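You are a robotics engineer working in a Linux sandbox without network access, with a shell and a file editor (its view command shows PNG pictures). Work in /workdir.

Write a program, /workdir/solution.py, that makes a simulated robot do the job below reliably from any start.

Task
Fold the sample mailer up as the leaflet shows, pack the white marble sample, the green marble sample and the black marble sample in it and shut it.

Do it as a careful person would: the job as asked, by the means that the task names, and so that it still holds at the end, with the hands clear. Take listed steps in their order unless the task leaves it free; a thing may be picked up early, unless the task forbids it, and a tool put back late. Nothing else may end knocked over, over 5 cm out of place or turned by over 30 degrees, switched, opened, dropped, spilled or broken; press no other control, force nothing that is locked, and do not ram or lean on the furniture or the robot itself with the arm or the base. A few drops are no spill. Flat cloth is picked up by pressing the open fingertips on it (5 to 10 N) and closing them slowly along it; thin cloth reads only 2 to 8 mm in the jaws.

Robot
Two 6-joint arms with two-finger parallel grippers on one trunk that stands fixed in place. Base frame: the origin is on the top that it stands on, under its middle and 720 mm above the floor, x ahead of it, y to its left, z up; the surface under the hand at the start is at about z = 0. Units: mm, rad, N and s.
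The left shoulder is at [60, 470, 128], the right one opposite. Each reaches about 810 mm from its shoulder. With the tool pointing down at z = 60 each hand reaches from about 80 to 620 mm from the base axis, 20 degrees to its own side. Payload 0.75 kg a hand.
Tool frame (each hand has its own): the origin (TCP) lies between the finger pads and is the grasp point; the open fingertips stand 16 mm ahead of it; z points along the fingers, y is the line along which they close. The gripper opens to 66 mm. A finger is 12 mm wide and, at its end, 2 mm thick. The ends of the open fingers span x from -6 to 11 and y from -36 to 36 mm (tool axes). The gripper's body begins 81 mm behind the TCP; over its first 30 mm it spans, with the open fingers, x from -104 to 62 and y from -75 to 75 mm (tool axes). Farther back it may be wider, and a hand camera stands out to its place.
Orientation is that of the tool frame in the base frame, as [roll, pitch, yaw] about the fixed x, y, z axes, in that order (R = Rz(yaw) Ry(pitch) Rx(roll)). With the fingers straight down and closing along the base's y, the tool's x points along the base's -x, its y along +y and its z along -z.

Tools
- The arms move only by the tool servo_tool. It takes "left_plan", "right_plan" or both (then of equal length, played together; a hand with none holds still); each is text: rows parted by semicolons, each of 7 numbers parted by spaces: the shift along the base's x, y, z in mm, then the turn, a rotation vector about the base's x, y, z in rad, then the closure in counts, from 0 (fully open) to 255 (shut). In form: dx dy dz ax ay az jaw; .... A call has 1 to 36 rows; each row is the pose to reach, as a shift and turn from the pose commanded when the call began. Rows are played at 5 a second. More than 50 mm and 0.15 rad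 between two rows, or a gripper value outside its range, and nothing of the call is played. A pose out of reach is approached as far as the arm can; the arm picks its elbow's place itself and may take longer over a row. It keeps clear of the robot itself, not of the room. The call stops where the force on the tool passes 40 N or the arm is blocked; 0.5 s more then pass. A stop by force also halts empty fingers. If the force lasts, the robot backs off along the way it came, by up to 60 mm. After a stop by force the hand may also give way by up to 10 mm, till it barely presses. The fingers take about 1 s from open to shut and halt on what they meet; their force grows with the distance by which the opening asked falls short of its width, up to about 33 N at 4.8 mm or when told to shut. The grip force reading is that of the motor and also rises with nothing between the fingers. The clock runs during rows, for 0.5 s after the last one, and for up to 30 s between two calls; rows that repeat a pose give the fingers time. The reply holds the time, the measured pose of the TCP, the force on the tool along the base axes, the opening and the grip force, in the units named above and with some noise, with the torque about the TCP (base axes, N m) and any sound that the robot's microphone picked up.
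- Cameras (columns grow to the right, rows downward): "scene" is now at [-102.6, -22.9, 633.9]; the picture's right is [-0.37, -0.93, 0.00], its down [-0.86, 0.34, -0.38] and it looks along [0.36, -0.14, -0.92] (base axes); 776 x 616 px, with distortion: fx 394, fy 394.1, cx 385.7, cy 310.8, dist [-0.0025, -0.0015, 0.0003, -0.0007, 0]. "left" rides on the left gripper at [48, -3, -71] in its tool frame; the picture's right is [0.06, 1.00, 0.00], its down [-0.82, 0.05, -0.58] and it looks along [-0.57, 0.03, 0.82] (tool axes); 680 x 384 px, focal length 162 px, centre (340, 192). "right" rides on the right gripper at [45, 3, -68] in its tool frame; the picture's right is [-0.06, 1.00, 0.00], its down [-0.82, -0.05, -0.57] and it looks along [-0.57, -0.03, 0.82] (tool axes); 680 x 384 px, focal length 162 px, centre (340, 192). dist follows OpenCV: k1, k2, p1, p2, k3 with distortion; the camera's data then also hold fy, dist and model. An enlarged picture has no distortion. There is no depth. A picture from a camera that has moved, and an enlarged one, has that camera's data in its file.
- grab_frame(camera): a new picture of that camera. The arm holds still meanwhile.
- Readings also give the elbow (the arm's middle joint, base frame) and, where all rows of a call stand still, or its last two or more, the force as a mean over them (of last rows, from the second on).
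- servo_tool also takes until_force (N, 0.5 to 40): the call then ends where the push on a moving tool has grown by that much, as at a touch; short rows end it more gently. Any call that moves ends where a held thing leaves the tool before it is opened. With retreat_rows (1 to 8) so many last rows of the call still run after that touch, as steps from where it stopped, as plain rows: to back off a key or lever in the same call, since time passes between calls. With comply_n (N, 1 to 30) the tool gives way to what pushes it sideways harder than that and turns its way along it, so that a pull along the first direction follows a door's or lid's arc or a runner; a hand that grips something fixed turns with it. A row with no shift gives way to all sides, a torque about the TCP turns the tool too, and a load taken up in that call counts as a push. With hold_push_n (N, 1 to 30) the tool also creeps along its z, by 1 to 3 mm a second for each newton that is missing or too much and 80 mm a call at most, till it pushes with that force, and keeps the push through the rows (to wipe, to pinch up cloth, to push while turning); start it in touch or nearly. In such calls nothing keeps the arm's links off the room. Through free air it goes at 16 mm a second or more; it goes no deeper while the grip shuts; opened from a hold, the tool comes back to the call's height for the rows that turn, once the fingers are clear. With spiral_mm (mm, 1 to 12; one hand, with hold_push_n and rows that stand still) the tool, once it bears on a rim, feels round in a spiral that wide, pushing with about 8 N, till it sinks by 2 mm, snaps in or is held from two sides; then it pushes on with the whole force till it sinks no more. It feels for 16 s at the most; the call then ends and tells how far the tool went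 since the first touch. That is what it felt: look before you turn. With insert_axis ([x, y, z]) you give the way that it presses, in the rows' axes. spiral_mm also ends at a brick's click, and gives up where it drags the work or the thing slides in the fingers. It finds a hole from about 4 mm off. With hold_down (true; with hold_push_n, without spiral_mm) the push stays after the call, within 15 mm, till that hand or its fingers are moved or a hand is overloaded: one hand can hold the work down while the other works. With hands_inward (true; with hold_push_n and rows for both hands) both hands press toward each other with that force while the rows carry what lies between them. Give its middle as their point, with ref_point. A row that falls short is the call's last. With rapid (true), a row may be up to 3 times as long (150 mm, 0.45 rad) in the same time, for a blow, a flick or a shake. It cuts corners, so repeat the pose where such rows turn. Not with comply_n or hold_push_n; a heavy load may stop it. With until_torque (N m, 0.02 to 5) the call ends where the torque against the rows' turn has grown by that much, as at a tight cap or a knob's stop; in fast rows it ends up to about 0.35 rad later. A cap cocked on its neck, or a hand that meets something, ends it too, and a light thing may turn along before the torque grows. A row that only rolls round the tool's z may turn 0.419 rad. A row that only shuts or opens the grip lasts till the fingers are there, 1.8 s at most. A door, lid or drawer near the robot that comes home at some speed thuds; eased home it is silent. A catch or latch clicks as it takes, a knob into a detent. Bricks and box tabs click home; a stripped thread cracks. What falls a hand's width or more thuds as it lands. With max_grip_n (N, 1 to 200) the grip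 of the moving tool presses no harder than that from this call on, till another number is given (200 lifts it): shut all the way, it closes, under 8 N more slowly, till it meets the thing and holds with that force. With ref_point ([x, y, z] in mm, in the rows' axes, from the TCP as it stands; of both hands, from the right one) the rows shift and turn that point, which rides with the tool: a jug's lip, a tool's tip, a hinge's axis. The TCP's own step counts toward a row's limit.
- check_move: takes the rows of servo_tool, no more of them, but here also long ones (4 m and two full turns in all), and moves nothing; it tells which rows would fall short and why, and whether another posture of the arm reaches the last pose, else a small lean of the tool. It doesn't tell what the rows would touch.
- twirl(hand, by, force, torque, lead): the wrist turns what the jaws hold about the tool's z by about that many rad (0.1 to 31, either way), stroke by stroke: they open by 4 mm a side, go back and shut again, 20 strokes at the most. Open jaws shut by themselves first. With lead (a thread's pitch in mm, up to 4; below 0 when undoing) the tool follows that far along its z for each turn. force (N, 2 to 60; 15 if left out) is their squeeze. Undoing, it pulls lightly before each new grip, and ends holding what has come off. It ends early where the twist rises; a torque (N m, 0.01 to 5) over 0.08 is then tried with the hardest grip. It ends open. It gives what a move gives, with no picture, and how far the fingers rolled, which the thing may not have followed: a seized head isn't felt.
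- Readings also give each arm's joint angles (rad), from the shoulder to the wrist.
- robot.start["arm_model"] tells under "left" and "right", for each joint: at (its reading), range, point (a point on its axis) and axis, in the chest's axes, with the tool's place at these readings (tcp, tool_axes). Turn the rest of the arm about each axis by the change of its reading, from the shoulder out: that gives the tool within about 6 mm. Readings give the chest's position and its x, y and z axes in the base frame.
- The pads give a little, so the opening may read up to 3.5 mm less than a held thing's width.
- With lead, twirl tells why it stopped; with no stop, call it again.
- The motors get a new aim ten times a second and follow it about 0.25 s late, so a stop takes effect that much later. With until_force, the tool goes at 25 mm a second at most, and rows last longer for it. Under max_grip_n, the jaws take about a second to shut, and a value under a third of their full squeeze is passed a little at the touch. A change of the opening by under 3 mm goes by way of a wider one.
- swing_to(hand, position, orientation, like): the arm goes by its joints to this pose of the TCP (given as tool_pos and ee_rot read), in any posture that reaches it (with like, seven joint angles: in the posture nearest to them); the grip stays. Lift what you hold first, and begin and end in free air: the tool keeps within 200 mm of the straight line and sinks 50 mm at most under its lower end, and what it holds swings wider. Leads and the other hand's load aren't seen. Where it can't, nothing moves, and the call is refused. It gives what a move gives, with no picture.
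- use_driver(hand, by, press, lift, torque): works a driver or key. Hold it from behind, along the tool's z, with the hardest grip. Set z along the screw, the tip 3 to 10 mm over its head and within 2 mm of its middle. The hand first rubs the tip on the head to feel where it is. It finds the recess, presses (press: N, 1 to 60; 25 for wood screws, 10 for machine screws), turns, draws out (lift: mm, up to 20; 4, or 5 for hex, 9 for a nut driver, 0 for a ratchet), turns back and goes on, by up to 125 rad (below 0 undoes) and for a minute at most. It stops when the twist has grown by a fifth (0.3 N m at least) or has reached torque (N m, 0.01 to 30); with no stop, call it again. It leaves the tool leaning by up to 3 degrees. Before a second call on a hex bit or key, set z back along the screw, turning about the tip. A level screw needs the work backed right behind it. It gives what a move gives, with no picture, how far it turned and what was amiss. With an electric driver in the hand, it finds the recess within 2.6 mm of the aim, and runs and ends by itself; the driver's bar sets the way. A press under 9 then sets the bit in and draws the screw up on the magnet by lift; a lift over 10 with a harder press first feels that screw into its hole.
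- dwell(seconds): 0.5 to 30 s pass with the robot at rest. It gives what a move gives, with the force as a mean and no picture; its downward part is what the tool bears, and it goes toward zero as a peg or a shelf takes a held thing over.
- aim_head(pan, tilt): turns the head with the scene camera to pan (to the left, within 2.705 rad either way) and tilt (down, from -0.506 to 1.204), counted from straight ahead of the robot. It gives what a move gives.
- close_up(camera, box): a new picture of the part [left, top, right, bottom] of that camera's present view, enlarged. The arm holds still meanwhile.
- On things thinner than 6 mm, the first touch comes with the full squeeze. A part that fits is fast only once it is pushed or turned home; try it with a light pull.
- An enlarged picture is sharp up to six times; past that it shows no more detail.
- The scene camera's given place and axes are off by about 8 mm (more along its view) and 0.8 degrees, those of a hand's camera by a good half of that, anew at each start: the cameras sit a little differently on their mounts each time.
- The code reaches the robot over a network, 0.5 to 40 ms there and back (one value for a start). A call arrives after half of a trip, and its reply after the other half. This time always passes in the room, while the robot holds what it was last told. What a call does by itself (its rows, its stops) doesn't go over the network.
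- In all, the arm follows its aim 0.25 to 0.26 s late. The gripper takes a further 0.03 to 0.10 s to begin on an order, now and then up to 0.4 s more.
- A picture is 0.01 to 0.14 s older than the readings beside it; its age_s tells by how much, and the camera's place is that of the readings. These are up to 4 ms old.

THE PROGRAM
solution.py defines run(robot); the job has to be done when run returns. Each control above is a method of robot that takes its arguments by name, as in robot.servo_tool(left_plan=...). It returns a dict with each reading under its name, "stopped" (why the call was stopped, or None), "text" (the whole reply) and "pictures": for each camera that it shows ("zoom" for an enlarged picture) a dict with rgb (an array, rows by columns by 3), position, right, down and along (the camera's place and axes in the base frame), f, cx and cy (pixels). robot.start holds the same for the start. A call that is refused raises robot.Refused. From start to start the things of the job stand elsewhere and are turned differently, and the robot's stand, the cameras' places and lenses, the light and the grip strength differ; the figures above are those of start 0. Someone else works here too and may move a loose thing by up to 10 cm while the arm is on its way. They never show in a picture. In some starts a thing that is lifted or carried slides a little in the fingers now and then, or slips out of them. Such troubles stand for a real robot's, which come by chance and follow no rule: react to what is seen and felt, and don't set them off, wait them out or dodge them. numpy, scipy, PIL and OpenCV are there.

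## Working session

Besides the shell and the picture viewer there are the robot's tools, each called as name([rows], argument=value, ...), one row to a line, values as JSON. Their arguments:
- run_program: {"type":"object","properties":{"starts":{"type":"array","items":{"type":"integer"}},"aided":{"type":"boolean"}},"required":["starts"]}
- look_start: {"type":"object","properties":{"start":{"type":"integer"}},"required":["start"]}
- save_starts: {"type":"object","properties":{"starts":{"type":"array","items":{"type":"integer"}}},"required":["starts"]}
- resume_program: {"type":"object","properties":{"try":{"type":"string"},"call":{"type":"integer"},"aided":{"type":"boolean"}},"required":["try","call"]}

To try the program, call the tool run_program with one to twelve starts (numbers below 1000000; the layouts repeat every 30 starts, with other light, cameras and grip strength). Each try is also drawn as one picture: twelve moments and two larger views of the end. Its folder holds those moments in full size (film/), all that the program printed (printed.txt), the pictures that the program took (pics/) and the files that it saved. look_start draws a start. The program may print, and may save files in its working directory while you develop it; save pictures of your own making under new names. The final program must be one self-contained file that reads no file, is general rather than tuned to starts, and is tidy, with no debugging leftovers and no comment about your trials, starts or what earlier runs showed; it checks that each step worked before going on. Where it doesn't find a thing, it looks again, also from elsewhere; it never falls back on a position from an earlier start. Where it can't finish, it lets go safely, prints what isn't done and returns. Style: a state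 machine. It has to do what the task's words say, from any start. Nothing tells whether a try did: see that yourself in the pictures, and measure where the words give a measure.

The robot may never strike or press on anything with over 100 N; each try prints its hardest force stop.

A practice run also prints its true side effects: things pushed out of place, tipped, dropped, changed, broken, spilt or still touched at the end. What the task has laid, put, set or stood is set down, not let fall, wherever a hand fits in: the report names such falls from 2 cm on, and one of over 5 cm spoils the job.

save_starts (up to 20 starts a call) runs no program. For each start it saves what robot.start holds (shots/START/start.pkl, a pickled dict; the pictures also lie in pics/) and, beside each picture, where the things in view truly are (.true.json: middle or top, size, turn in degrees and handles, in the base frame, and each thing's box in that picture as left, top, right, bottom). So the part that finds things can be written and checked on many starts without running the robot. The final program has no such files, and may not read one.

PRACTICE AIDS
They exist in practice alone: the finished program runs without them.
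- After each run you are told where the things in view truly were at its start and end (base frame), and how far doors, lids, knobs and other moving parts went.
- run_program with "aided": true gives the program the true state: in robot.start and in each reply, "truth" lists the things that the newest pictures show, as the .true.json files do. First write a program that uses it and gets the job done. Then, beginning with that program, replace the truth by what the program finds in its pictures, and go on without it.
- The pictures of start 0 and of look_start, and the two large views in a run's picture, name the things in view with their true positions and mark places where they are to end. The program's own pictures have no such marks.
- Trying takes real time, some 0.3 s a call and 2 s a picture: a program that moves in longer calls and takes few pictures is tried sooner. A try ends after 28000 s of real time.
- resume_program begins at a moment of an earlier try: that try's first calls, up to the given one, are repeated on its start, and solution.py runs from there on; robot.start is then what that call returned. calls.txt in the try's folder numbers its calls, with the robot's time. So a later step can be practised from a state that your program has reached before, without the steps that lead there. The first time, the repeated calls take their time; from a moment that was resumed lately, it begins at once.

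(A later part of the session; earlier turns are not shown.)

```bash
cd /workdir; cat dev/dbg.py dev/x_prep.py dev/x_fold.py
```

```text
# ---- dev only
import pickle, json, time, os
np.set_printoptions(precision=1, suppress=True, linewidth=220)
_log = open('log.txt', 'a')
def log(*a): print('#%d' % Body.n, *a, file=_log, flush=True)
Body.n = 0; Body.truth = None
_call = Body.call
def _c(s, control, **k):
    r = _call(s, control, **k); Body.n += 1
    if r.get('truth'): Body.truth = r['truth']
    if control in ('servo_tool', 'swing_to', 'dwell'):
        odd = [l for l in r['text'].split('\n') if not l.startswith(('time_s', 'left_', 'right_', 'left joints', 'right joints', 'chest', 'head', 'stops so far'))]
        if odd: log('!!', ' | '.join(odd)[:260])
    return r
Body.call = _c
def show(b, h, tag='', F=None):
    a = b.arms[h]; F = F or Frame()
    log(tag, h[0], 'aim', F.local(a.goal.at), 'err', (a.at - a.goal.at) @ F.axes, 'F', a.force @ F.axes, 'gap', a.gap)
def angles():
    return {''.join(w[0] for w in t['name'].split()[2:]): t['now'] for t in Body.truth or [] if 'now' in t and 'mailer' in t['name']}
def tbox():
    M = [t for t in Body.truth if t['name'] == 'sample mailer']
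    return Frame(*M[0]['centre'][:2], M[0]['yaw'] + 90) if M else None
def mark(job, name):
    b = job.body; r = b.robot; b.robot = None
    pickle.dump((Body.n, _plain(job)), open('mark_%s.pkl' % name, 'wb')); b.robot = r; log('MARK', name)
def _plain(o):
    if type(o).__name__ in ('Job', 'Body', 'Arm', 'Pose', 'Frame', 'View', 'Mailer', 'Sample', 'Table'): return ('@', type(o).__name__, _plain(o.__dict__))
    if isinstance(o, dict): return {k: _plain(v) for k, v in o.items()}
    if isinstance(o, list): return [_plain(v) for v in o]
    return o
def _rich(o):
    if isinstance(o, tuple) and len(o) == 3 and isinstance(o[0], str) and o[0] == '@':
        x = object.__new__(globals()[o[1]]); x.__dict__.update(_rich(o[2])); return x
    if isinstance(o, dict): return {k: _rich(v) for k, v in o.items()}
    if isinstance(o, list): return [_rich(v) for v in o]
    return o
def restore(robot, run, name):
    import glob
    Body.n, j = pickle.load(open(glob.glob('/workdir/runs/%s_*/mark_%s.pkl' % (run, name))[0], 'rb')); j = _rich(j); j.body.robot = robot
    return j
def snap(job, tag='', half=125, at=(20, 0, 40)):
    b = job.body; u, v = job.scene.pixels(job.box.world(at)); hh = half * 616 / 776
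    u = min(max(u, half), 775 - half); v = min(max(v, hh), 615 - hh)
    p = b.call('close_up', camera='scene', box=[int(u - half), int(v - hh), int(u + half), int(v + hh)])['pictures']['zoom']
    cv2.imwrite('z%03d.png' % Body.n, p['rgb'][:, :, ::-1]); d = angles(); M = [t for t in Body.truth or [] if t['name'] == 'sample mailer']
    pickle.dump((_plain(View(p, job.scene.at, job.scene.axes)), _plain(job.box), Body.truth, {h: (a.at, a.axes, a.gap) for h, a in b.arms.items()}), open('z%03d.pkl' % Body.n, 'wb'))
    log(tag, [(*m['centre'], m['yaw'] + 90, m['tilt']) for m in M], ' '.join('%s=%.0f' % kv for kv in sorted(d.items()) if abs(kv[1]) > .5))
    return d
_play = Body.play
def _p(s, rows, options):
    d = _play(s, rows, options)
    with open('loads.pkl', 'ab') as f:
        for h, a in s.arms.items():
            if d and not a.unsure:
                q = a.inverse(a.read_at, a.read_axes, a.joints); qc = a.inverse(*a.told, q); _, R, Jm = a.forward(q)
                pickle.dump(dict(n=Body.n, h=h, moved=h in rows, q=q, qc=qc, head=a.heading.copy(), push=a.goal.push, F=a.force, tau=-(Jm[:3].T @ a.force * 1e-3 + Jm[3:].T @ a.torque), err=a.at - a.goal.at, J=Jm, R=R), f)
    return d
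Body.play = _p
_read = Arm.read
def _r(s, reply): s.torque = vec(*reply[s.hand + '_ft_torque']); _read(s, reply)
Arm.read = _r
_call2 = Body.call
def _c2(s, control, **k):
    r = _call2(s, control, **k)
    with open('texts.txt', 'a') as f: f.write('#%d %s %s\n%s\n' % (Body.n, control, sorted(r), r['text']))
    return r
Body.call = _c2
class Job: pass
HOME={'left':Pose((230,400,200),DOWN),'right':Pose((280,-420,230),DOWN)}
def side_axes(hand,lean,toward,roll):
    return leaning(lean,toward,roll) if hand=='left' else leaning(lean,-toward,180-roll)
def zoomed(j,F,pts,pad=12):
    px=j.scene.pixels(F.world(pts)); lo,hi=px.min(0)-pad,px.max(0)+pad; c=(lo+hi)/2; half=max((hi-lo)[0]/2,(hi-lo)[1]/2*776/616); hh=half*616/776
    c=np.clip(c,[half,hh],[775-half,615-hh])
    p=j.body.call('close_up',camera='scene',box=[int(c[0]-half),int(c[1]-hh),int(c[0]+half),int(c[1]+hh)])['pictures']['zoom']
    return View(p,j.scene.at,j.scene.axes)
GRIPS=[(u,s*v,0) for u,v in [(0,182),(0,117),(-30,55),(30,55),(85,60),(-85,60),(150,50),(195,50),(178,100),(250,40),(85,112),(-85,112)] for s in (1,-1)]
def reach_ok(a,P):
    d=P[...,:2]-a.points[0][:2]; r=np.linalg.norm(d,axis=-1); t=np.clip((-a.points[0][:2]*d).sum(-1)/r**2,0,1)
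    return (r>230)&(r<570)&(np.linalg.norm(a.points[0][:2]+t[...,None]*d,axis=-1)>105)&(np.linalg.norm(P[...,:2],axis=-1)>135)
def drag(j,goal):
    b=j.body; B=j.box; d=vec(goal.x-B.x,goal.y-B.y,wrap(goal.yaw-B.yaw)); way=[B.moved(d*k) for k in np.linspace(0,1,5)]
    P=np.array([F.world(GRIPS) for F in way]); ok={h:np.flatnonzero(reach_ok(b.arms[h],P).all(0)) for h in HANDS}
    pairs=[((P[:,l,1]-P[:,r,1]).min(),l,r) for l in ok['left'] for r in ok['right']]; pairs=[p for p in pairs if p[0]>190]
    if pairs and abs(d[2])>1: _,l,r=min(pairs,key=lambda p:abs(p[0]-260)); G={'left':l,'right':r}
    else: G={'right':min(ok['right'],key=lambda k:norm(vec(*GRIPS[k])-[40,0,0]))}
    log('grips',{h:GRIPS[k] for h,k in G.items()})
    b.travel(height=60,**{h:Pose(P[0,k]+[0,0,12],DOWN,SHUT) for h,k in G.items()})
    t=b.touch_down(*G); n=1+int(max(norm(P[-1,k]-P[0,k]) for k in G.values())/35)
    for i in range(1,n+1):
        if not b.bear(9,**{h:B.moved(d*i/n).world(GRIPS[k]) for h,k in G.items()}): break
        log(' '.join('%s%s'%(h[0],b.arms[h].force) for h in G))
    b.move(**{h:Pose(b.arms[h].goal.at) for h in G})
    for h in G: b.arms[h].bias[:]=0
    b.travel(height=60,**{h:HOME[h] for h in G})
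def prep(robot):
    j=Job(); b=j.body=Body(robot)
    for h in HANDS: b.swing(h,HOME[h].at,DOWN)
    b.call('aim_head',pan=0,tilt=1.1); j.scene=View(b.picture('scene')); j.box=tbox()
    S=sorted([t for t in Body.truth if t['name']=='marble sample'],key=lambda t:t['centre'][0])
    for t,spot in zip(S,[(30,270),(90,270),(150,275)]):
        R=rot_z(wrap(t['yaw']+45,180)-45)@DOWN; P=vec(*t['centre'][:2],0); R2=rot_z(-90)@DOWN
        b.travel(left=Pose(P+[0,0,50],R,OPEN)); b.move(step=12,left=[Pose(P+[0,0,3])])
        b.move(left=Pose(gap=0),linger=3)
        b.travel(height=60,left=Pose((*spot,30),R2)); b.move(step=12,left=Pose((*spot,2))); b.move(left=Pose(gap=50),linger=3); b.move(left=Pose((*spot,80)))
    b.travel(left=HOME['left'])
    goal=Frame(180,-20,40)
    drag(j,Frame(90,-110,j.box.yaw))
    for it in range(3):
        b.picture('scene'); B=j.box=tbox(); log('box',B.x,B.y,B.yaw)
        if norm(B.origin-goal.origin)<10 and abs(B.yaw-goal.yaw)<4: break
        drag(j,goal)
    v=zoomed(j,j.box,np.c_[OUTLINE,0*OUTLINE[:,0]],20); v,j.box,n=level_camera(v,j.box,(40,22,12,6,3,2,2))
    log('scene',n,v.at-j.scene.at,np.degrees(turn_of(v.axes@j.scene.axes.T)),j.box.x,j.box.y,j.box.yaw); j.scene=View(j.scene.picture,v.at,v.axes)
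    for h in HANDS:
        a=b.arms[h]; Ss=[]; s=SIDE[h]
        for (x,y,z),lean,toward,roll in CAL:
            b.move(**{h:b.route(h,Frame(j.box.x,j.box.y),Pose((x,s*y,z),side_axes(h,lean,toward,roll),OPEN),0)},step=45,turn_step=7,linger=1)
            p=b.picture(h); guess=hand_view(a,p); v,n=place_camera(guess,j.box)
            if n>70: Ss.append(sighting(a,View(p),v)); m=calibrate(a,Ss); a.goal=Pose(a.at,a.axes,OPEN)
        log(h,len(Ss),m,a.joint_error*1e3,a.shift,a.mount[:3],a.mount[3:]*1e3)
        b.travel(height=90,**{h:HOME[h]})
    mark(j,'cal'); return j
CAL=[((40,110,90),0,-90,-90),((30,20,70),5,-90,-10),((-20,30,70),40,-90,0),((110,60,70),35,-150,30),((60,30,90),30,-90,-90),
     ((10,20,70),35,-30,-130),((70,20,70),40,-90,-180),((110,10,90),10,0,-150),((50,130,60),40,-90,-30)]
UP=vec(0,0,1)
def hold(j,h,P,axes,gap=SHUT,force=14,z=CARD,over=70):
    b=j.body; a=b.arms[h]; P=vec(*P,z+gap/2*abs(axes[2,1]))
    b.travel(j.box,over,**{h:Pose(P+[0,0,12],axes,gap)}); b.move(j.box,step=5,**{h:Pose(P+[0,0,3])})
    ok=b.touch_down(h,force=6); a.bias[:]=0
    b.move(linger=1,**{h:Pose(a.at,push=(0,0,-force))}); show(b,h,'hold',j.box); return ok
def finger(at,axes,gap):
    """Pose centre that puts the lower finger's inner corner at the point."""
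    y=axes[:,1]*np.sign(axes[2,1]); return np.asarray(at,float)+gap/2*y
ABBR={'fw':'front','bw':'back','l':'lid','tf':'tuck'}
for h in HANDS: ABBR.update({h[0]+k:h+' '+v for k,v in dict(fe='front ear',be='back ear',lw='wing',ow='outer',wt='top',iw='inner').items()})
def relook(j,tag='',half=170,at=(20,0,40),guess=None):
    d=snap(j,tag,half,at); v=_rich(pickle.load(open('z%03d.pkl'%Body.n,'rb'))[0])
    if not hasattr(j,'ang'): j.ang=dict.fromkeys(NAMES[1:],0.)
    j.ang.update({ABBR[k]:x for k,x in d.items()}); T=tbox()
    F=Frame(T.x-11.2,T.y+5.4,T.yaw+.4) if T else guess or j.box
    m,n=track_flat(v,Mailer(F,j.ang))
    j.box=m.frame if n>50 and norm(m.frame.origin-F.origin)<(3 if T else 20) else F
    log('   box %.1f %.1f %.1f n=%d (fit-truth %s %.1f)'%(j.box.x,j.box.y,j.box.yaw,n,(m.frame.origin-F.origin)[:2],m.frame.yaw-F.yaw)); return d
def slide_to(j,goal):
    for it in range(3):
        if norm(j.box.origin-goal.origin)<8 and abs(j.box.yaw-goal.yaw)<3: break
        drag(j,goal); relook(j,'slid',220,(60,0,0),goal)
class Crease:
    def __init__(s,at,toward):
        s.at,s.toward,s.inward=vec(*at,CARD/2),toward,vec(cos(toward),sin(toward),0)
    def out(s,t): return -s.inward*cos(t)+UP*sin(t)
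    def on(s,t): return s.inward*sin(t)+UP*cos(t)
    def point(s,r,t,off=0): return s.at+r*s.out(t)-off*s.on(t)
class Worker:
    """One hand's lower fingertip on arcs about a crease, while the other hand holds the blank."""
    def __init__(s,j,h,c,R,gap=OPEN,brace=.5):
        s.j,s.h,s.c,s.R,s.gap,s.dz,s.brace=j,h,c,R,gap,0,brace; s.a=j.body.arms[h]; s.o=j.body.arms[OTHER[h]]
    def pose(s,r,t,n=0,x=0,off=0): return Pose(finger(s.c.point(r,t,off),s.R,s.gap)+s.dz*UP,s.R,s.gap,push=-n*s.c.out(t)+x*s.c.on(t))
    def go(s,seq,**k):
        j=s.j; P={s.h:[s.pose(*p) for p in seq]}
        if s.brace and s.o.goal.push[2]<0: P[OTHER[s.h]]=[Pose(j.box.local(s.o.goal.at),push=s.o.goal.push[2]*UP-s.brace*p.push*vec(1,1,0)) for p in P[s.h]]
        return j.body.move(j.box,**P,**k)
    def tip(s):
        p=s.j.box.local(s.a.at)-finger(np.zeros(3),s.R,s.gap)-s.dz*UP-s.c.at; x=-p@s.c.inward
        return np.hypot(x,p[2]),np.degrees(np.arctan2(p[2],x))
    def tell(s,tag): log(tag,'r %.1f t %.1f'%s.tip(),'F',s.a.force@s.j.box.axes,'hold',s.o.force@s.j.box.axes,s.j.box.local(s.o.at))
    def land(s,r,over=60):
        b=s.j.body; b.travel(s.j.box,over,**{s.h:s.pose(r,0,off=-14)}); b.move(s.j.box,step=5,**{s.h:s.pose(r,0,off=-2)})
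        b.touch_down(s.h,force=5); s.a.bias[:]=0; s.dz+=s.a.at[2]-s.pose(r,0).at[2]
    def pry(s,L,N,T,upto=32):
        s.go([(L+10,0,0,-4),(L,0,2,-4),(L,0,N,-4),(L,0,N,-2)],step=3,linger=1); s.tell('edge')
        s.go([(L,t,N,T*min(t/14,1)) for t in np.linspace(0,upto,1+int(upto/2.5))[1:]],step=4); s.tell('pried')
        s.go([(L,upto),(L+10,upto),(L+12,8),(L+10,0,0,-3)],step=8)
    def scoop(s,L,r,upto,T=2):
        s.go([(L+5,0,0,-3),(L-7,0,2,-2)],step=4); s.tell('under')
        s.go([(np.interp(t,(0,40),(L-7,r)),t,2*max(0,1-t/60),T*min(t/14,1)*np.interp(t,(30,60),(1,.4))) for t in np.linspace(0,upto,1+int(upto/6))[1:]],step=6); s.tell('raised')
def unhold(j,h,up=25):
    b=j.body; a=b.arms[h]; b.move(**{h:[Pose(a.goal.at),Pose(a.goal.at+[0,0,6]),Pose(a.goal.at+[0,0,10]-up*vec(*a.axes[:2,2],0)/max(norm(a.axes[:2,2]),.2))]})
def note(*a): log(*a)
def expect(j,**k):
    if not hasattr(j,'mailer'): j.mailer=Mailer(j.box)
    j.mailer=Mailer(j.box,j.mailer.angles).bent({ABBR[n]:v for n,v in k.items()})
def home(j,*hs,over=120): j.body.travel(height=over,**{h:HOME[h] for h in hs})
def sideways(h,L,T=0): return side_axes(h,L,-90,0)@rot_y(-T)
def carry(j,goal,v=182):
    b=j.body
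    for it in range(3):
        B=j.box; d=vec(goal.x-B.x,goal.y-B.y,wrap(goal.yaw-B.yaw))
        if norm(d[:2])<8 and abs(d[2])<3: break
        b.travel(B,90,**{h:Pose((-15,SIDE[h]*v,14),sideways(h,10),SHUT) for h in HANDS}); b.touch_down(*HANDS)
        n=1+int((norm(d[:2])+abs(d[2])*3)/35)
        for i in range(1,n+1):
            F=B.moved(d*i/n); P={}; j.box=F; expect(j)
            for h in HANDS:
                a=b.arms[h]; way=vec(*(F.world((-15,SIDE[h]*v,0))-a.goal.at)[:2],0); push=9*(SLIDING_FRICTION*way/max(norm(way),3)-UP)
                P[h]=[Pose(vec(*a.goal.at[:2],a.at[2])+k*way,B.moved(d*(i-1+k)/n).axes@sideways(h,10),push=push) for k in (.2,1)]
            b.move(step=12,**P)
        b.move(**{h:[Pose(b.arms[h].goal.at),Pose(b.arms[h].goal.at+[0,0,20])] for h in HANDS})
        for h in HANDS: b.arms[h].bias[:]=0
        j.box=goal; expect(j); relook(j,'carried',200,(20,0,40),goal)
def ear(j,h,end,top):
    b=j.body; s=SIDE[h]; key=h[0]+('be' if end>0 else 'fe')
    R=lambda f:side_axes(h,50,np.interp(f,(0,60),(-98,-86)),0) if end>0 else side_axes(h,48,-98,165)
    def P(f,x=0):
        d,n=vec(-end*sin(f),s*cos(f),0),vec(end*cos(f),s*sin(f),0); r=np.interp(f,(90,140),(43,32 if end>0 else 40))
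        return Pose(vec(end*WALL_U,s*EAR_V,18)+r*d+(3.5+4*abs(cos(f)))*n,R(f),SHUT,push=-x*n)
    f0=-20 if end>0 else -30; first=P(f0); first.at[0]+=end*17; out=Pose(first.at+[0,35*s,0],first.axes,SHUT)
    b.travel(j.box,70,**{h:out}); b.move(j.box,step=12,**{h:first}); expect(j,**{key:top})
    b.move(j.box,step=10,**{h:[P(f,1) for f in np.linspace(f0,top,14)]}); show(b,h,'ear',j.box)
    b.call('dwell',seconds=5); snap(j,'ear held',130,(0,0,30))
    b.move(j.box,step=12,**{h:[P(f) for f in np.linspace(top,60,6)[1:]]+[Pose(P(60).at+[0,45*s,30])]}); expect(j,**{key:85})
def wall_axes(o): return side_axes(o,16,-90,90)
def wall_at(o): return vec(-WALL_U,SIDE[o]*48,34)
def grip_front(j,o,fw=80):
    b=j.body; P=wall_at(o); R=wall_axes(o); Q=P-[42*cos(fw),0,0]
    b.travel(j.box,90,**{o:Pose(Q-R[:,2]*50,R,40)}); b.move(j.box,step=12,**{o:Pose(Q)}); b.move(j.box,step=3,**{o:[Pose(P,gap=12),Pose(gap=0)]},linger=3); show(b,o,'grip',j.box); expect(j,fw=90)
def press(j,o,f=12):
    b=j.body; b.move(linger=1,**{o:Pose(vec(*b.arms[o].goal.at[:2],b.arms[o].at[2]),push=(0,0,-f))}); show(b,o,'press',j.box)
def ungrip(j,o):
    b=j.body; a=b.arms[o]; b.move(**{o:[Pose(a.goal.at),Pose(gap=36)]},linger=2); b.move(**{o:Pose(a.goal.at-55*a.goal.axes[:,2])})
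def flap(j,h,tilt=6):
    b=j.body; s=SIDE[h]; o=OTHER[h]; U=-30
    c=Crease((U,s*WALL_V),-90*s); w=Worker(j,h,c,sideways(h,56),brace=0); L=EDGE_V-WALL_V
    b.travel(j.box,60,**{h:w.pose(L+14,4)})
    P,R=j.box.local(b.arms[o].goal.at),j.box.axes.T@b.arms[o].goal.axes; piv=vec(0,-s*WALL_V,0); T=rot_x(s*tilt)
    b.move(j.box,turn_step=2,linger=1,**{o:Pose(piv+T@(P-piv),T@R)}); show(b,o,'tilt',j.box); snap(j,'tilted',130,(0,s*120,30))
    w.go([(L-13,4)],step=8); w.tell('under')
    b.move(j.box,turn_step=3,**{o:Pose(P,R)}); press(j,o); snap(j,'down',130,(0,s*120,30))
    w.go([(L-15,t,0,1) for t in np.linspace(4,88,12)[1:]],step=10); w.tell('raised'); expect(j,**{h[0]+'ow':80}); b.call('dwell',seconds=3); d=snap(j,'',130,(0,s*90,30)); assert d.get(h[0]+'ow',90)>50
    w.go([(L-16,t) for t in (70,55,40)]+[(L+20,30)],step=14); expect(j,**{h[0]+'ow':38}); snap(j,'',130,(0,s*90,30)); mark(j,h+'up')
def roll(j,h):
    b=j.body; s=SIDE[h]; U=-15; o=OTHER[h]
    def B(v,z,L,gap,x=(0,0)):
        return Pose((U,s*(v+gap/2*cos(L)),z-gap/2*sin(L)),side_axes(h,L,-90,180),gap,push=(0,s*x[0],x[1]))
    arc=lambda t,r:(WALL_V+r*cos(t)+3*sin(t),1.5+r*sin(t)-3*cos(t))
    b.travel(j.box,70,**{h:B(235,70,20,0)})
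    b.move(j.box,step=14,**{h:[B(*arc(15,140),20,0),B(*arc(18,120),20,0)]+[B(*arc(t,r),22,g) for t,r,g in ((35,115,0),(50,110,20),(65,106,45),(80,106,66),(90,106,66))]}); expect(j,**{h[0]+'ow':90}); snap(j,'upright',110,(0,s*70,50))
    def R(psi):
        v0=np.interp(psi,(0,90),(WALL_V,WALL_V-7)); r=np.interp(psi,(0,90,180),(47,41,44)); off=np.interp(psi,(0,90,180),(3,1.5,1.5))
        v,z=v0-r*sin(psi)+off*cos(psi),59.5+r*cos(psi)+off*sin(psi); L=np.interp(psi,(90,150,180),(22,8,2))
        return B(v,z,L,min(66,(np.interp(psi,(120,170),(94,90))-v)/cos(L)),(-2*cos(psi)*(psi<90),-2*sin(psi)*(psi<130)))
    for a0,a1 in ((0,25),(25,65),(65,100),(100,135),(135,165)):
        b.move(j.box,step=8,**{h:[R(p) for p in np.linspace(a0,a1,5)[1:]]}); expect(j,**{h[0]+'wt':min(a1,90),h[0]+'iw':max(a1-90,0)}); show(b,h,a1,j.box); snap(j,'roll',110,(0,s*70,50))
    b.move(j.box,step=4,**{h:R(180)}); b.move(linger=2,**{h:Pose(gap=0)}); show(b,h,'pinch',j.box); snap(j,'pinched',110,(0,s*70,50))
    b.move(linger=2,**{h:Pose(gap=46)}); P=j.box.local(b.arms[h].goal.at); b.move(j.box,**{h:[Pose(P+[0,0,70]),Pose(P+[0,s*120,70])]}); snap(j,'free',110,(0,s*70,50))
def hold_base(j,o):
    R=side_axes(o,16,-90,180); j.body.travel(j.box,85,**{o:Pose((-13,SIDE[o]*190,85),R,SHUT)}); hold(j,o,(-13,SIDE[o]*25),R,force=14,over=85)
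def leave_base(j,o):
    s=SIDE[o]; P=j.box.local(j.body.arms[o].goal.at); j.body.move(j.box,**{o:[Pose(P),Pose(P+[0,0,15]),Pose(P+[0,s*25,45]),Pose(P+[0,s*55,75]),Pose(P+[0,s*190,80])]})
def grip_tuck(j,o,bw=73,to=91):
    b=j.body; back=Crease((WALL_U,SIDE[o]*48),180); r=TUCK_U-WALL_U+22
    def P(x,gap,dv=0): return Pose(back.point(r,x)+[0,SIDE[o]*dv,0],side_axes(o,25,np.interp(x,(73,90),(-70,-90)),np.interp(x,(73,90),(70,90))),gap)
    b.travel(j.box,150,**{o:P(bw+3,60,110)}); b.move(j.box,step=15,**{o:P(bw+3,60)}); b.move(j.box,step=8,**{o:[P(84,20),P(to,0)]},linger=3); expect(j,bw=to); show(b,o,'tuck',j.box)
def ungrip_front(j,o):
    b=j.body; P=wall_at(o); b.move(j.box,step=2,**{o:[Pose(P),Pose(P+[1.5,0,0])]+[Pose(gap=g) for g in (6,10,15,22,36)]},linger=1); a=b.arms[o]; b.move(**{o:Pose(a.goal.at-55*a.goal.axes[:,2])})
def seat(j,h):
    b=j.body; s=SIDE[h]; R=side_axes(h,12,-90,180)
    b.travel(j.box,90,**{h:Pose((-15,s*84,72),R,SHUT)}); b.move(j.box,step=4,**{h:Pose((-15,s*84,64))}); b.touch_down(h,force=6); b.arms[h].bias[:]=0; press(j,h,12); snap(j,'seated',110,(0,s*70,50))
    b.move(j.box,**{h:[Pose((-15,s*84,85)),Pose((-15,s*200,85))]}); snap(j,'free',110,(0,s*70,50))
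```

```bash
cd /workdir; cat dev/e14.py; echo ------; cat dev/e17.py; echo ------; cat dev/e18.py; echo -----; cat dev/dry.py; cat dev/D dev/L dev/mk.sh; ls runs | tail -20; ls start0 start0/pics
```

```text
def run(robot):
    j=restore(robot,'030','A'); b=j.body; expect(j)
    for k in HANDS: b.swing(k,HOME[k].at,DOWN)
    hold(j,'left',(15,-50),leaning(35,205,0),force=12); c=Crease((-WALL_U,-55),0)
    w=Worker(j,'right',c,leaning(56,0,0)); w.land(68); w.pry(58.2,10,3); snap(j,'',100,(-50,0,0)); w.scoop(58.2,44,75); expect(j,fw=75); d=snap(j,'',100,(-50,0,0)); assert d.get('fw',90)>55
    w.go([(44,45),(75,35)],step=12); expect(j,fw=35); w.gap=0; w.R=leaning(40,0,0); w.brace=0; w.go([(80,20),(46,20)],step=12); snap(j,'',100,(-50,0,0))
    def back(t0): w.go([(44,t) for t in np.linspace(t0,35,8)],step=12); snap(j,'free',100,(-50,0,0)); b.call('dwell',seconds=5); snap(j,'free 5s',100,(-50,0,0))
    for top,F,wait in ((120,1,0),(145,1,0),(145,1,5),(155,2,0),(158,4,0),(158,4,5),(158,4,15)):
        w.go([(44,t,0,F*(t==top)) for t in np.linspace(40,top,12)],step=12); w.tell(top)
        if wait: b.call('dwell',seconds=wait)
        snap(j,'held %d'%wait,100,(-50,0,0)); back(top)
    w.go([(80,35)]); unhold(j,'left'); home(j,'left','right'); relook(j,'front',200,(60,0,40)); mark(j,'front')
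------
def back_wall(j):
    b=j.body; h='left'
    hold(j,'right',(160,-10),leaning(30,60,180),force=12,over=90)
    tuck=Crease((TUCK_U,0),180); back=Crease((WALL_U,0),180)
    w=Worker(j,h,tuck,leaning(56,180)); w.land(61); w.pry(51.1,11,3); w.scoop(51.1,28,30); d=snap(j,'',100,(230,0,0)); assert d.get('tf',40)>15
    w.gap=0; w.go([(28,28)],step=8,linger=2); w.tell('grip'); t=34
    unhold(j,'right'); hold(j,'right',(-12,-138),leaning(38,90,180),force=12,over=90)
    def P(x):
        f=max(t,min(x,112)); return Pose(back.point(TUCK_U-WALL_U,x)+28*tuck.out(max(f,x)),leaning(90-f,180),0,push=1.5*back.out(x)+back.on(x))
    def to(x0,x): b.move(j.box,step=12,left=[P(y) for y in np.linspace(x0,x,9)[1:]]); expect(j,bw=x,tf=max(t-x,0))
    to(0,120); b.call('dwell',seconds=2); to(120,60)
    b.move(left=Pose(gap=40),linger=2); b.move(left=Pose(b.arms[h].goal.at-45*b.arms[h].goal.axes[:,2])); snap(j,'free',150,(100,0,60)); expect(j,bw=55,tf=0)
    R=leaning(66,180)
    b.move(j.box,left=[Pose((235,0,170),leaning(50,180),0),Pose((225,0,45),R),Pose((110,0,45))])
    Q=lambda x,F=0:Pose(back.point(46,x,2),leaning(np.interp(x,(70,125),(66,30)),180),0,push=F*back.on(x))
    b.move(j.box,step=10,left=[Q(x) for x in (55,70,85,100,115,130)]+[Q(140,3),Q(148,8)],linger=1); expect(j,bw=146); b.call('dwell',seconds=5); snap(j,'held',150,(40,0,60))
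    b.move(j.box,step=10,left=[Q(x) for x in (140,125,110,95,80,65)]+[Pose((150,0,50))]); expect(j,bw=84); snap(j,'free',150,(40,0,60))
    unhold(j,'right'); b.move(j.box,left=[Pose((190,0,70)),Pose((170,200,100),leaning(30,180))]); home(j,'left','right'); relook(j,'back',200,(20,0,60)); mark(j,'back')
def run(robot):
    j=restore(robot,'033','front'); b=j.body; expect(j,fw=86)
    back_wall(j)
    carry(j,Frame(225,0,0)); mark(j,'B')
    for h in HANDS:
        o=OTHER[h]; hold(j,o,(0,-SIDE[h]*165),sideways(o,12),force=10)
        ear(j,h,-1,150); ear(j,h,1,140); unhold(j,o); relook(j,'ears',200,(20,0,40))
    mark(j,'ears')
    for h in HANDS:
        flap(j,h); roll(j,h); home(j,*HANDS); relook(j,'side',200); mark(j,h+'side')
------
def run(robot):
    j=restore(robot,'040','tray'); b=j.body; j.box=Frame(246,-8,3.2); h='left'; s=1; a=b.arms[h]
    def P(z,gap,L=0,f=0): return Pose((-15,85,z),side_axes(h,L,-90,180),gap,push=(0,0,-f))
    b.travel(j.box,100,left=P(75,30)); b.move(j.box,step=12,left=P(18,30)); b.settle(h); show(b,h,'in',j.box); snap(j,'',90,(0,70,30))
    b.move(j.box,left=P(18,0),linger=6,options=dict(max_grip_n=7)); show(b,h,'light',j.box); snap(j,'',90,(0,70,30))
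    for z,f in ((17,6),(15,10),(12,12),(9,12)):
        b.move(j.box,step=2,left=P(z,0,0,f),linger=1); show(b,h,'down',j.box); snap(j,'',90,(0,70,30))
    b.move(j.box,left=P(9,0),linger=4,options=dict(max_grip_n=200)); show(b,h,'hard',j.box); snap(j,'',90,(0,70,30))
    b.move(j.box,left=P(9,30),linger=3); b.move(j.box,left=P(80,30)); snap(j,'',90,(0,70,30)); home(j,h); snap(j,'',70,(0,70,30)); mark(j,'t')
-----
"""usage: dry.py  -- runs solution.py's run() on a kinematic stand-in and reports limits and clearances."""
import os,sys
os.makedirs('/tmp/dry',exist_ok=True); os.chdir('/tmp/dry')
exec(open('/workdir/solution.py').read())
from scipy.spatial import cKDTree
def cuboid(x,y,z,d=7):
    g=np.stack(np.meshgrid(*[np.linspace(a,b,2+int(abs(b-a)/d)) for a,b in(x,y,z)],indexing='ij'),-1)
    m=np.ones(g.shape[:3],bool); m[1:-1,1:-1,1:-1]=False; return g[m]
BODY=np.vstack([cuboid((-30,30),(-75,75),(-127,-97)),cuboid((30,62),(-20,20),(-125,-87)),cuboid((-104,-30),(-25,25),(-140,-97)),cuboid((-32,32),(-32,32),(-250,-127),12)])
def fingers(gap):
    P=[(x*(6+5*min(s,65)/65),k*(gap/2+y*(2+.5*min(s,65))),-s) for s in np.arange(0,97,4.) for x in(-1,0,1) for y in(0,.33,.66,1) for k in(-1,1)]
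    return np.array(P)
def cloud(a): return [a.at+P@a.axes.T for P in (fingers(a.goal.gap),BODY)]
def links(a):
    q=a.joints; axes,off=np.eye(3),np.zeros(3); pts=[]
    for p,s,x in zip(a.points,a.shafts,q-a.zero):
        pts.append(axes@p+off); st=turn(s*x); off=axes@(p-st@p)+off; axes=axes@st
    return np.linspace(pts[2],pts[4],12)
GRID=np.stack(np.meshgrid(np.arange(-118,278,3.),np.arange(-215,216,3.)),-1).reshape(-1,2); LAB=panel_at(GRID); GRID=np.c_[GRID,np.full(len(GRID),1.5)][LAB>=0]; LAB=LAB[LAB>=0]
class Dry: job=None; quiet=False
def report(b,h,st):
    a=b.arms[h]; F,B=cloud(a); o=b.arms[OTHER[h]]; O=np.vstack(cloud(o)); A=np.vstack([F,B])
    d={'hand':cKDTree(O).query(A)[0].min(),'pole':min(np.linalg.norm(A[:,:2],axis=1).min(),np.linalg.norm(links(a)[:,:2],axis=1).min()-30)-25,'table':B[:,2].min(),
       'arm':cKDTree(links(o)).query(np.vstack([A,links(a)]))[0].min()-35}
    j=Dry.job
    if j is not None and hasattr(j,'mailer'):
        ax,of=j.mailer.placing(); P=np.einsum('nij,nj->ni',ax[LAB],GRID)+of[LAB]; up=P[:,2]>5
        if up.any():
            for nm,C in(('body',B),('fing',F)):
                x=cKDTree(C).query(P[up])[0]
                for k in set(LAB[up][x<12]): d[nm+':'+NAMES[k]]=x[LAB[up]==k].min()-1.5
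    for k,v in d.items(): st[k]=min(st.get(k,1e9),v)
    st.setdefault('q',[]).append(a.joints.copy())
def play(s,rows,options):
    S={h:{} for h in rows}
    for k in range(len(next(iter(rows.values())))):
        for h in rows:
            a=s.arms[h]; p=rows[h][k]; q=a.joints
            for f in(.34,.67,1): q=a.joints_for(a.goal.toward(p,f),q)
            a.joints=q; a.read_at,a.read_axes,_=a.forward(q); a.correct(); a.goal=p; a.gap=p.gap; a.force=-p.push; a.unsure=False
            if norm(a.at-p.at)>1: S[h]['MISS']=norm(a.at-p.at)
        for h in rows: report(s,h,S[h])
    for h,st in S.items():
        Q=np.array(st.pop('q')); a=s.arms[h]; m=np.minimum(Q-a.range[:,0],a.range[:,1]-Q).min(0)
        bad=['j%d lim %.2f'%(i+1,m[i]) for i in range(6) if m[i]<.2]+(['j5 %.2f'%np.abs(Q[:,4]).min()] if np.abs(Q[:,4]).min()<.25 else [])
        bad+=['%s %.0f'%kv for kv in st.items() if kv[1]<(12 if ':' in kv[0] or kv[0]=='table' else 25) or kv[0]=='MISS']
        if bad or not Dry.quiet: print('  ',h[0],(Dry.job.box.local(a.at) if Dry.job else a.at).round(),'q456',Q[-1,3:].round(1),' '.join(bad))
    return True
def swing(s,h,at,axes,like=None):
    a=s.arms[h]; q=vec(np.arctan2(at[1]-a.points[0][1],at[0]-60),0,1.5,0,1.5,0) if like is None else like
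    p=Pose(at,axes,a.goal.gap); a.joints=a.joints_for(p,q); a.read_at,a.read_axes,_=a.forward(a.joints); a.correct(); a.goal=p
Body.play=play; Body.swing=swing; Body.settle=lambda s,*h,**k:None; Body.call=lambda s,*a,**k:{}; Body.touch_down=lambda s,*a,**k:True
_restore=restore
def restore(*a): Dry.job=_restore(*a); return Dry.job
def mark(*a): pass
def show(*a): pass
def snap(j,tag='',*a): return {}
def relook(j,tag='',*a,**k): return {}
def log(*a): pass
def note(*a): print(*a)
Dry.quiet='-v' not in sys.argv
run(None)
#!/bin/bash
python3 /workdir/dev/dry.py | sed 's/fing:[a-z]* [a-z ]*[0-9-]*//g' | grep -E 'j[0-9]|body|hand|pole|arm|MISS|table|Error'
#!/bin/bash
d=$(ls -d /workdir/runs/* | tail -1); echo $d; tail -n ${1:-60} $d/log.txt | sed 's/\[(\([0-9.-]*\), \([0-9.-]*\), 2.0, \([0-9.-]*\), 0)\]/@\1,\2,\3/; s/  */ /g; s/\.0,/,/g' | cut -c1-${2:-200}; tail -n 1 $d/printed.txt | cut -c1-200
#!/bin/bash
cd /workdir/dev; cat "$@" > ../solution.py
022_start29
023_start29
024_start29
025_start29
026_start29
027_start29
028_start29
029_start29
030_start29
031_start29
032_start29
033_start29
034_start29
035_start29
036_start29
037_start29
038_start29
039_start29
040_start29
041_start29
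start0:
pics

start0/pics:
000_left.json
000_left.png
000_right.json
000_right.png
000_scene.json
000_scene.png
```

View /workdir/start0/pics/000_scene.png

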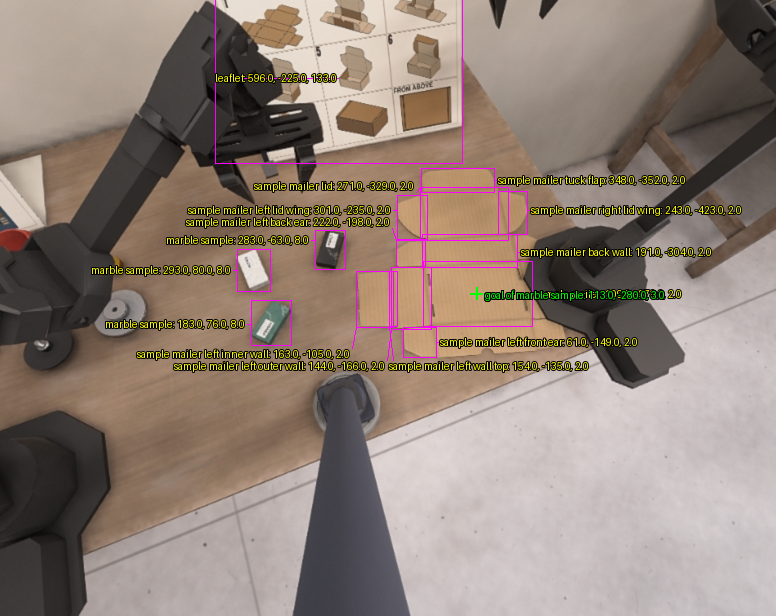

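```bash
cd /workdir; ls view | head -50; ls runs/001* runs/001*/pics | head -40; ls runs/041*
```

```text
a.png
m0.png
m1.png
m2.png
rect.png
calls.txt
film
film.png
loads.pkl
log.txt
mark_t.pkl
pics
printed.txt
solution.py
texts.txt
z589.pkl
z589.png
z591.pkl
z591.png
z593.pkl
z593.png
z595.pkl
z595.png
z597.pkl
z597.png
z599.pkl
z599.png
z601.pkl
z601.png
z604.pkl
z604.png
z608.pkl
z608.pngls: cannot access 'runs/001*': No such file or directory
ls: cannot access 'runs/001*/pics': No such file or directory
```

```bash
cd /workdir; ls runs; ls runs/*/pics | head -60; ls shots; ls pics | head -30
```

```text
003_start29
004_start3
005_start26
006_start26
007_start26
007_start33
007_start5
008_start28
009_start28
010_start28
011_start28
012_start28
013_start28
014_start18
014_start28
015_start28
016_start29
017_start29
018_start29
019_start29
020_start29
021_start29
022_start29
023_start29
024_start29
025_start29
026_start29
027_start29
028_start29
029_start29
030_start29
031_start29
032_start29
033_start29
034_start29
035_start29
036_start29
037_start29
038_start29
039_start29
040_start29
041_start29
runs/003_start29/pics:
000_left.json
000_left.png
000_right.json
000_right.png
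000_scene.json
000_scene.png
002_scene.json
002_scene.png
003_zoom.json
003_zoom.png

runs/004_start3/pics:
000_left.json
000_left.png
000_right.json
000_right.png
000_scene.json
000_scene.png
002_scene.json
002_scene.png
003_zoom.json
003_zoom.png
004_zoom.json
004_zoom.png
005_zoom.json
005_zoom.png
006_zoom.json
006_zoom.png
007_zoom.json
007_zoom.png
008_zoom.json
008_zoom.png
009_zoom.json
009_zoom.png
010_zoom.json
010_zoom.png
011_zoom.json
011_zoom.png
013_scene.json
013_scene.png
014_zoom.json
014_zoom.png
015_zoom.json
015_zoom.png
016_zoom.json
016_zoom.png
017_zoom.json
017_zoom.png
018_zoom.json
018_zoom.png

runs/005_start26/pics:
000_left.json
000_left.png
000_right.json
000_right.png
000_scene.json
000_scene.png
022_scene.json
0
1
10
11
12
13
14
15
16
17
18
19
2
20
21
22
23
24
25
26
27
28
29
3
4
5
6
7
8
9
```

View /workdir/runs/041_start29/z608.png

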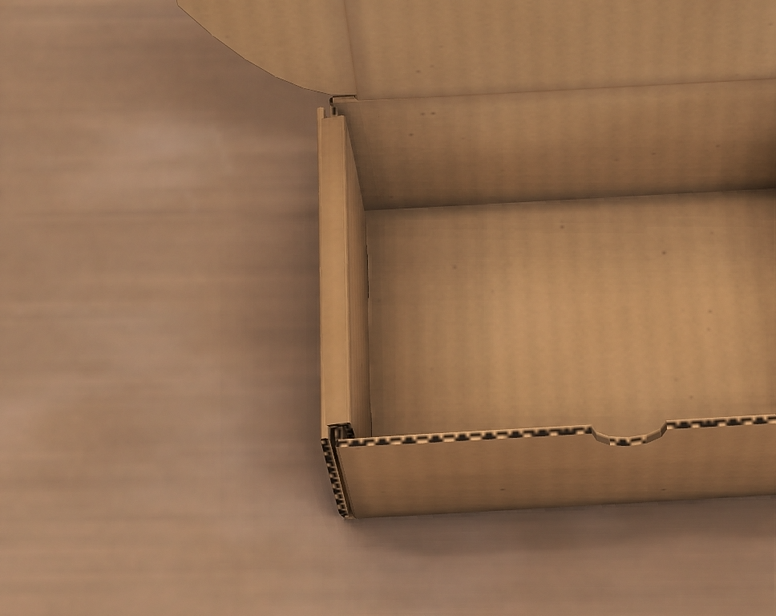

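View /workdir/runs/003_start29/pics/003_zoom.png

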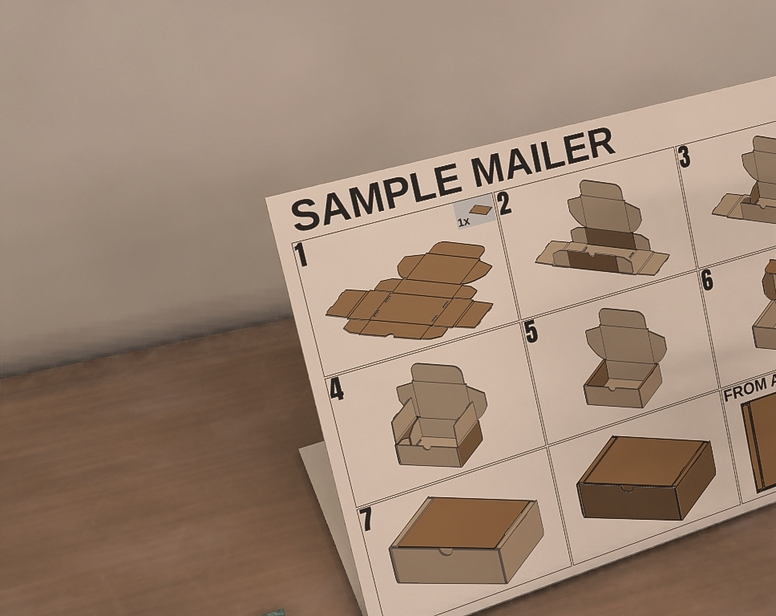

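```bash
cd /workdir; f(){ cat runs/$1_*/log.txt | sed 's/\[(\([0-9.-]*\), \([0-9.-]*\), 2.0, \([0-9.-]*\), 0)\]/@\1,\2,\3/; s/  */ /g; s/\.0,/,/g' | cut -c1-170; }; f 033 | tail -42; echo; f 041; echo; f 040 | tail -50
```

```text
#224 hold l aim [ 15.1 -50.4 4.8] err [ 0. -0. -0.1] F [ 0.3 0.7 17.2] gap 0.3
#229 edge r 58.2 t 0.4 F [-14.7 -4.2 5.4] hold [ 6.9 0.7 18.7] [ 15.1 -50.6 4.6]
#230 pried r 58.0 t 28.4 F [-12.5 -0.3 -0.1] hold [ 6.4 1. 18.1] [ 15.1 -50.6 4.6]
#232 @212,12,38.0 fw=8
#233 under r 55.4 t 0.3 F [-6.2 -0.9 4.7] hold [ 2.3 1.8 20.3] [ 15.9 -49.6 4.8]
#234 raised r 42.3 t 67.9 F [-5.8 -2.2 -2.2] hold [ 1.3 3.8 21.6] [ 15.9 -49.6 4.8]
#235 @212,12,38.0 fw=69
#238 @212,12,38.0 fw=32
#239 120 r 39.8 t 116.7 F [-6.7 -1.4 1.4] hold [ 0.9 4.4 21.5] [ 15.9 -49.8 4.9]
#240 held 0 @212,12,38.0 fw=119
#242 free @212,12,38.0 fw=60
#244 free 5s @212,12,38.0 fw=60
#245 145 r 41.6 t 139.4 F [-16. -6.6 12.5] hold [ 1.7 3.3 21.1] [ 15.8 -50. 4.9]
#246 held 0 @212,11,38.0 fw=142 lfe=-12 rfe=-12
#248 free @212,11,38.0 fw=73 rfe=-5
#250 free 5s @212,11,38.0 fw=73 rfe=-5
#251 145 r 42.3 t 140.0 F [-11. -4.3 9.8] hold [ 1.3 2.1 20.6] [ 15.8 -50. 4.9]
#253 held 5 @212,11,38.0 fw=144 lfe=-21 rfe=-21
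#255 free @212,11,38.0 fw=84 rfe=-8
#257 free 5s @212,11,38.0 fw=84 rfe=-8
#258 155 r 42.5 t 145.3 F [-19. -8.8 18.3] hold [ 1.8 2.6 20.6] [ 16.3 -50.2 4.8]
#259 held 0 @212,11,38.0 fw=148 lfe=-27 rfe=-27
#261 free @212,11,38.0 fw=86 lfe=-16 rfe=-16
#263 free 5s @212,11,38.0 fw=86 lfe=-16 rfe=-16
#264 !! stopped in row 12 (left hand): the force on the tool passed its limit at 40 N (the readings are from after the stop); the commanded pose is now the measured one
#264 158 r 44.9 t 147.3 F [-0.3 0.2 2.9] hold [-0.5 0.2 0.8] [ 15.4 -51. 6.7]
#265 held 0 @213,13,38.0 fw=148 lfe=-34 rbe=1 rfe=-34 row=1
#267 free @216,16,38.0 fw=86 lfe=-16 rbe=1 rfe=-16
#269 free 5s @216,16,38.0 fw=86 lfe=-16 rbe=1 rfe=-16
#270 158 r 50.6 t 147.4 F [-5.5 -1.4 9.6] hold [0.4 0.5 0.4] [ 16.6 -50.9 5.9]
#272 held 5 @216,17,38.0 fw=146 lfe=-28 rbe=1 rfe=-28
#274 free @217,17,38.0 fw=86 lfe=-16 rbe=1 rfe=-16
#276 free 5s @217,17,38.0 fw=86 lfe=-16 rbe=1 rfe=-16
#277 158 r 50.8 t 147.6 F [-6.2 -1.7 10.4] hold [ 0.1 -0.1 0.5] [ 16.8 -50.9 5.9]
#279 held 15 @217,17,38.0 fw=146 lfe=-28 rbe=1 rfe=-28
#281 free @217,17,38.0 fw=86 lfe=-16 rbe=1 rfe=-16
#283 free 5s @217,17,38.0 fw=86 lfe=-16 rbe=1 rfe=-16
#289 front @217,17,38.0 
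#289 box 205.8 23.7 38.9 n=200 (fit-truth [-0. 1.3] 0.5)
#289 MARK front

#588 in l aim [-15. 85. 18.] err [-0.3 0.4 -0.9] F [ 0.5 -0.5 1.9] gap 30.1
#589 @257,-14,3.0 bw=85 fw=88 l=1 lbe=90 lfe=90 liw=109 low=90 lwt=70 rbe=83 rfe=85
#590 light l aim [-15. 85. 18.] err [-0.2 0.8 -1.2] F [ 1.4 -2.7 0.1] gap 8.7
#591 @256,-14,3.0 bw=85 fw=87 l=1 lbe=90 lfe=90 liw=109 low=90 lwt=71 rbe=82 rfe=84
#592 down l aim [-15. 85. 17.] err [-0.1 0.8 -0.5] F [ 0.4 -3.6 4. ] gap 8.6
#593 @256,-14,3.0 bw=85 fw=87 l=1 lbe=90 lfe=90 liw=109 low=90 lwt=71 rbe=82 rfe=84
#594 !! heard: click, click
#594 down l aim [-15. 85. 15.] err [-0.3 0.9 -1.6] F [-0.2 1.5 15.6] gap 8.9
#595 @256,-14,3.0 bw=85 fw=87 l=1 lbe=90 lfe=90 liw=100 low=90 lwt=80 rbe=82 rfe=84
#596 down l aim [-15. 85. 12.] err [-0.2 1. -4. ] F [ 0.1 -3.1 16.1] gap 9.2
#597 @256,-14,3.0 bw=85 fw=87 l=1 lbe=90 lfe=90 liw=100 low=90 lwt=80 rbe=82 rfe=84
#598 down l aim [-15. 85. 9.] err [-0.2 1.1 -4.7] F [ 0.5 -2. 17.7] gap 9.1
#599 @256,-14,3.0 bw=85 fw=87 l=1 lbe=90 lfe=90 liw=100 low=90 lwt=80 rbe=82 rfe=84
#600 hard l aim [-15. 85. 9.] err [ 0.1 0.2 -2.3] F [1.5 0.7 0.2] gap 8.5
#601 [(256, -15, 3, 3, 0)] bw=85 fw=87 l=1 lbe=90 lfe=90 liw=100 low=90 lwt=80 rbe=82 rfe=84
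#604 @256,-15,3.0 bw=85 fw=87 l=1 lbe=90 lfe=90 liw=99 low=90 lwt=80 rfe=84 tf=2
#608 @256,-15,3.0 lwt=80 riw=64 rlw=-1 rwt=51
#608 MARK t

#506 @242,-3,1.0 rlw=-2
#506 box 230.5 3.0 1.4 n=83 (fit-truth [-0.3 0.6] -0.0)
#513 press r aim [-15. -84. 62.8] err [ 0.1 0.5 -0.2] F [ 0.5 1.6 20.5] gap 0.0
#514 seated @242,-3,1.0 bw=85 fw=84 l=1 lfe=79 rbe=90 rfe=90 riw=108 rlw=-2 row=90 rwt=70 tf=2
#516 free @241,-9,0.0 bw=85 fw=84 l=1 rbe=90 rfe=90 riw=109 rlw=-2 row=90 rwt=70 tf=2
#522 grip r aim [-56.6 -48. 34. ] err [-0.7 1.3 -1.4] F [-0.2 -1.4 0.3] gap 2.1
#527 tilt r aim [-56.6 -51.8 38. ] err [-0.9 1.7 -0.2] F [ 1.4 3.8 -0.6] gap 2.1
#528 tilted [(240, -8, 11, 1, 6)] bw=85 fw=90 rbe=90 rfe=90 riw=108 row=90 rwt=70
#529 under r 110.4 t 4.2 F [-1.6 0.9 0.8] hold [ 1.7 2. -1.4] [-57.5 -50.2 37.8]
#531 press r aim [-56.6 -48. 33.1] err [-0.9 0.2 -0.6] F [ 2.2 6.5 11.4] gap 2.1
#532 down @240,-8,1.0 fw=90 lbe=77 lfe=79 liw=2 low=4 lwt=2 rbe=88 rfe=89 riw=75 row=82 rwt=54
#533 raised r 107.1 t 87.3 F [-0. 2.1 -0.3] hold [ 0.1 5.2 11.9] [-58.3 -48.2 32.7]
#535 @240,-9,1.0 fw=88 lfe=88 liw=6 low=80 lwt=7 rbe=88 rfe=89 riw=74 row=82 rwt=54
#537 @240,-9,2.0 bw=85 fw=88 lfe=89 liw=1 low=42 lwt=1 rbe=88 rfe=89 riw=74 row=82 rwt=54
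#537 MARK leftup
#544 upright @240,-10,1.0 fw=89 lfe=89 liw=4 low=82 lwt=5 rbe=88 rfe=89 riw=74 row=82 rwt=54
#545 25 l aim [-15. 81.8 96.7] err [ 1.8 1. -0.6] F [-0.3 4.4 0.5] gap 25.8
#546 roll @240,-10,1.0 fw=89 lbe=90 lfe=90 liw=9 low=90 lwt=11 rfe=89 riw=74 row=82 rwt=54
#547 65 l aim [-15. 69.7 69.4] err [ 2. -1. 2.] F [ 1. -0.5 3.2] gap 53.1
#548 roll @240,-10,1.0 fw=89 lbe=90 lfe=90 liw=13 low=90 lwt=52 rfe=89 riw=74 row=82 rwt=54
#549 100 l aim [-15. 67.2 44.2] err [ 2.1 1.1 -1.2] F [-0.7 2.5 2.2] gap 57.2
#550 roll @240,-10,1.0 fw=89 lbe=89 lfe=90 liw=12 low=88 lwt=94 rfe=89 riw=74 row=82 rwt=54
#551 135 l aim [-15. 71.5 26.2] err [ 1.4 -2.7 2.9] F [-1.8 1. 2.2] gap 44.3
#552 roll @240,-10,1.0 fw=89 lbe=90 lfe=90 liw=40 low=88 lwt=95 rbe=88 rfe=89 riw=74 row=82 rwt=54
#553 165 l aim [-15. 79.5 16.9] err [ 1.5 -6.4 5.3] F [-0.4 -2. 3.6] gap 22.8
#554 roll @240,-10,1.0 fw=89 lbe=90 lfe=89 liw=66 low=89 lwt=96 rbe=88 rfe=89 riw=74 row=82 rwt=54
#556 pinch l aim [-15. 84.9 15.3] err [ 1.2 -9.7 8.2] F [ 0.5 -6.9 9.2] gap 15.9
#557 pinched @240,-10,1.0 fw=89 lbe=89 lfe=89 liw=90 low=89 lwt=79 rbe=88 rfe=89 riw=74 row=82 rwt=54
#558 !! left hand out of reach, approached as far as the arm can: row 1 (row 1: the arm can't take that pose from this posture; short by 0.0 mm and 0.052 rad)
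#560 free @241,-11,1.0 bw=85 fw=89 lfe=90 liw=109 lwt=69 rbe=88 rfe=89 riw=74 row=82 rwt=54
#572 press l aim [-15. 84. 25.5] err [ -4.2 11.3 -18.8] F [-0.5 -0.5 0.8] gap 0.0
#573 seated @257,-14,3.0 fw=88 lbe=90 lfe=90 liw=109 low=90 lwt=70 rfe=85 riw=64 row=50 rwt=51
#575 free @257,-14,3.0 fw=88 lfe=90 low=90 lwt=70 rbe=83 rfe=85 riw=64 rlw=-1 row=50 rwt=51
#581 side @257,-14,3.0 lwt=70 riw=64 rlw=-1 rwt=51
#581 box 245.8 -8.6 3.4 n=18 (fit-truth [-0.8 2.4] 0.6)
#582 @257,-14,3.0 lwt=70 riw=64 rlw=-1 rwt=51
#582 MARK tray
```

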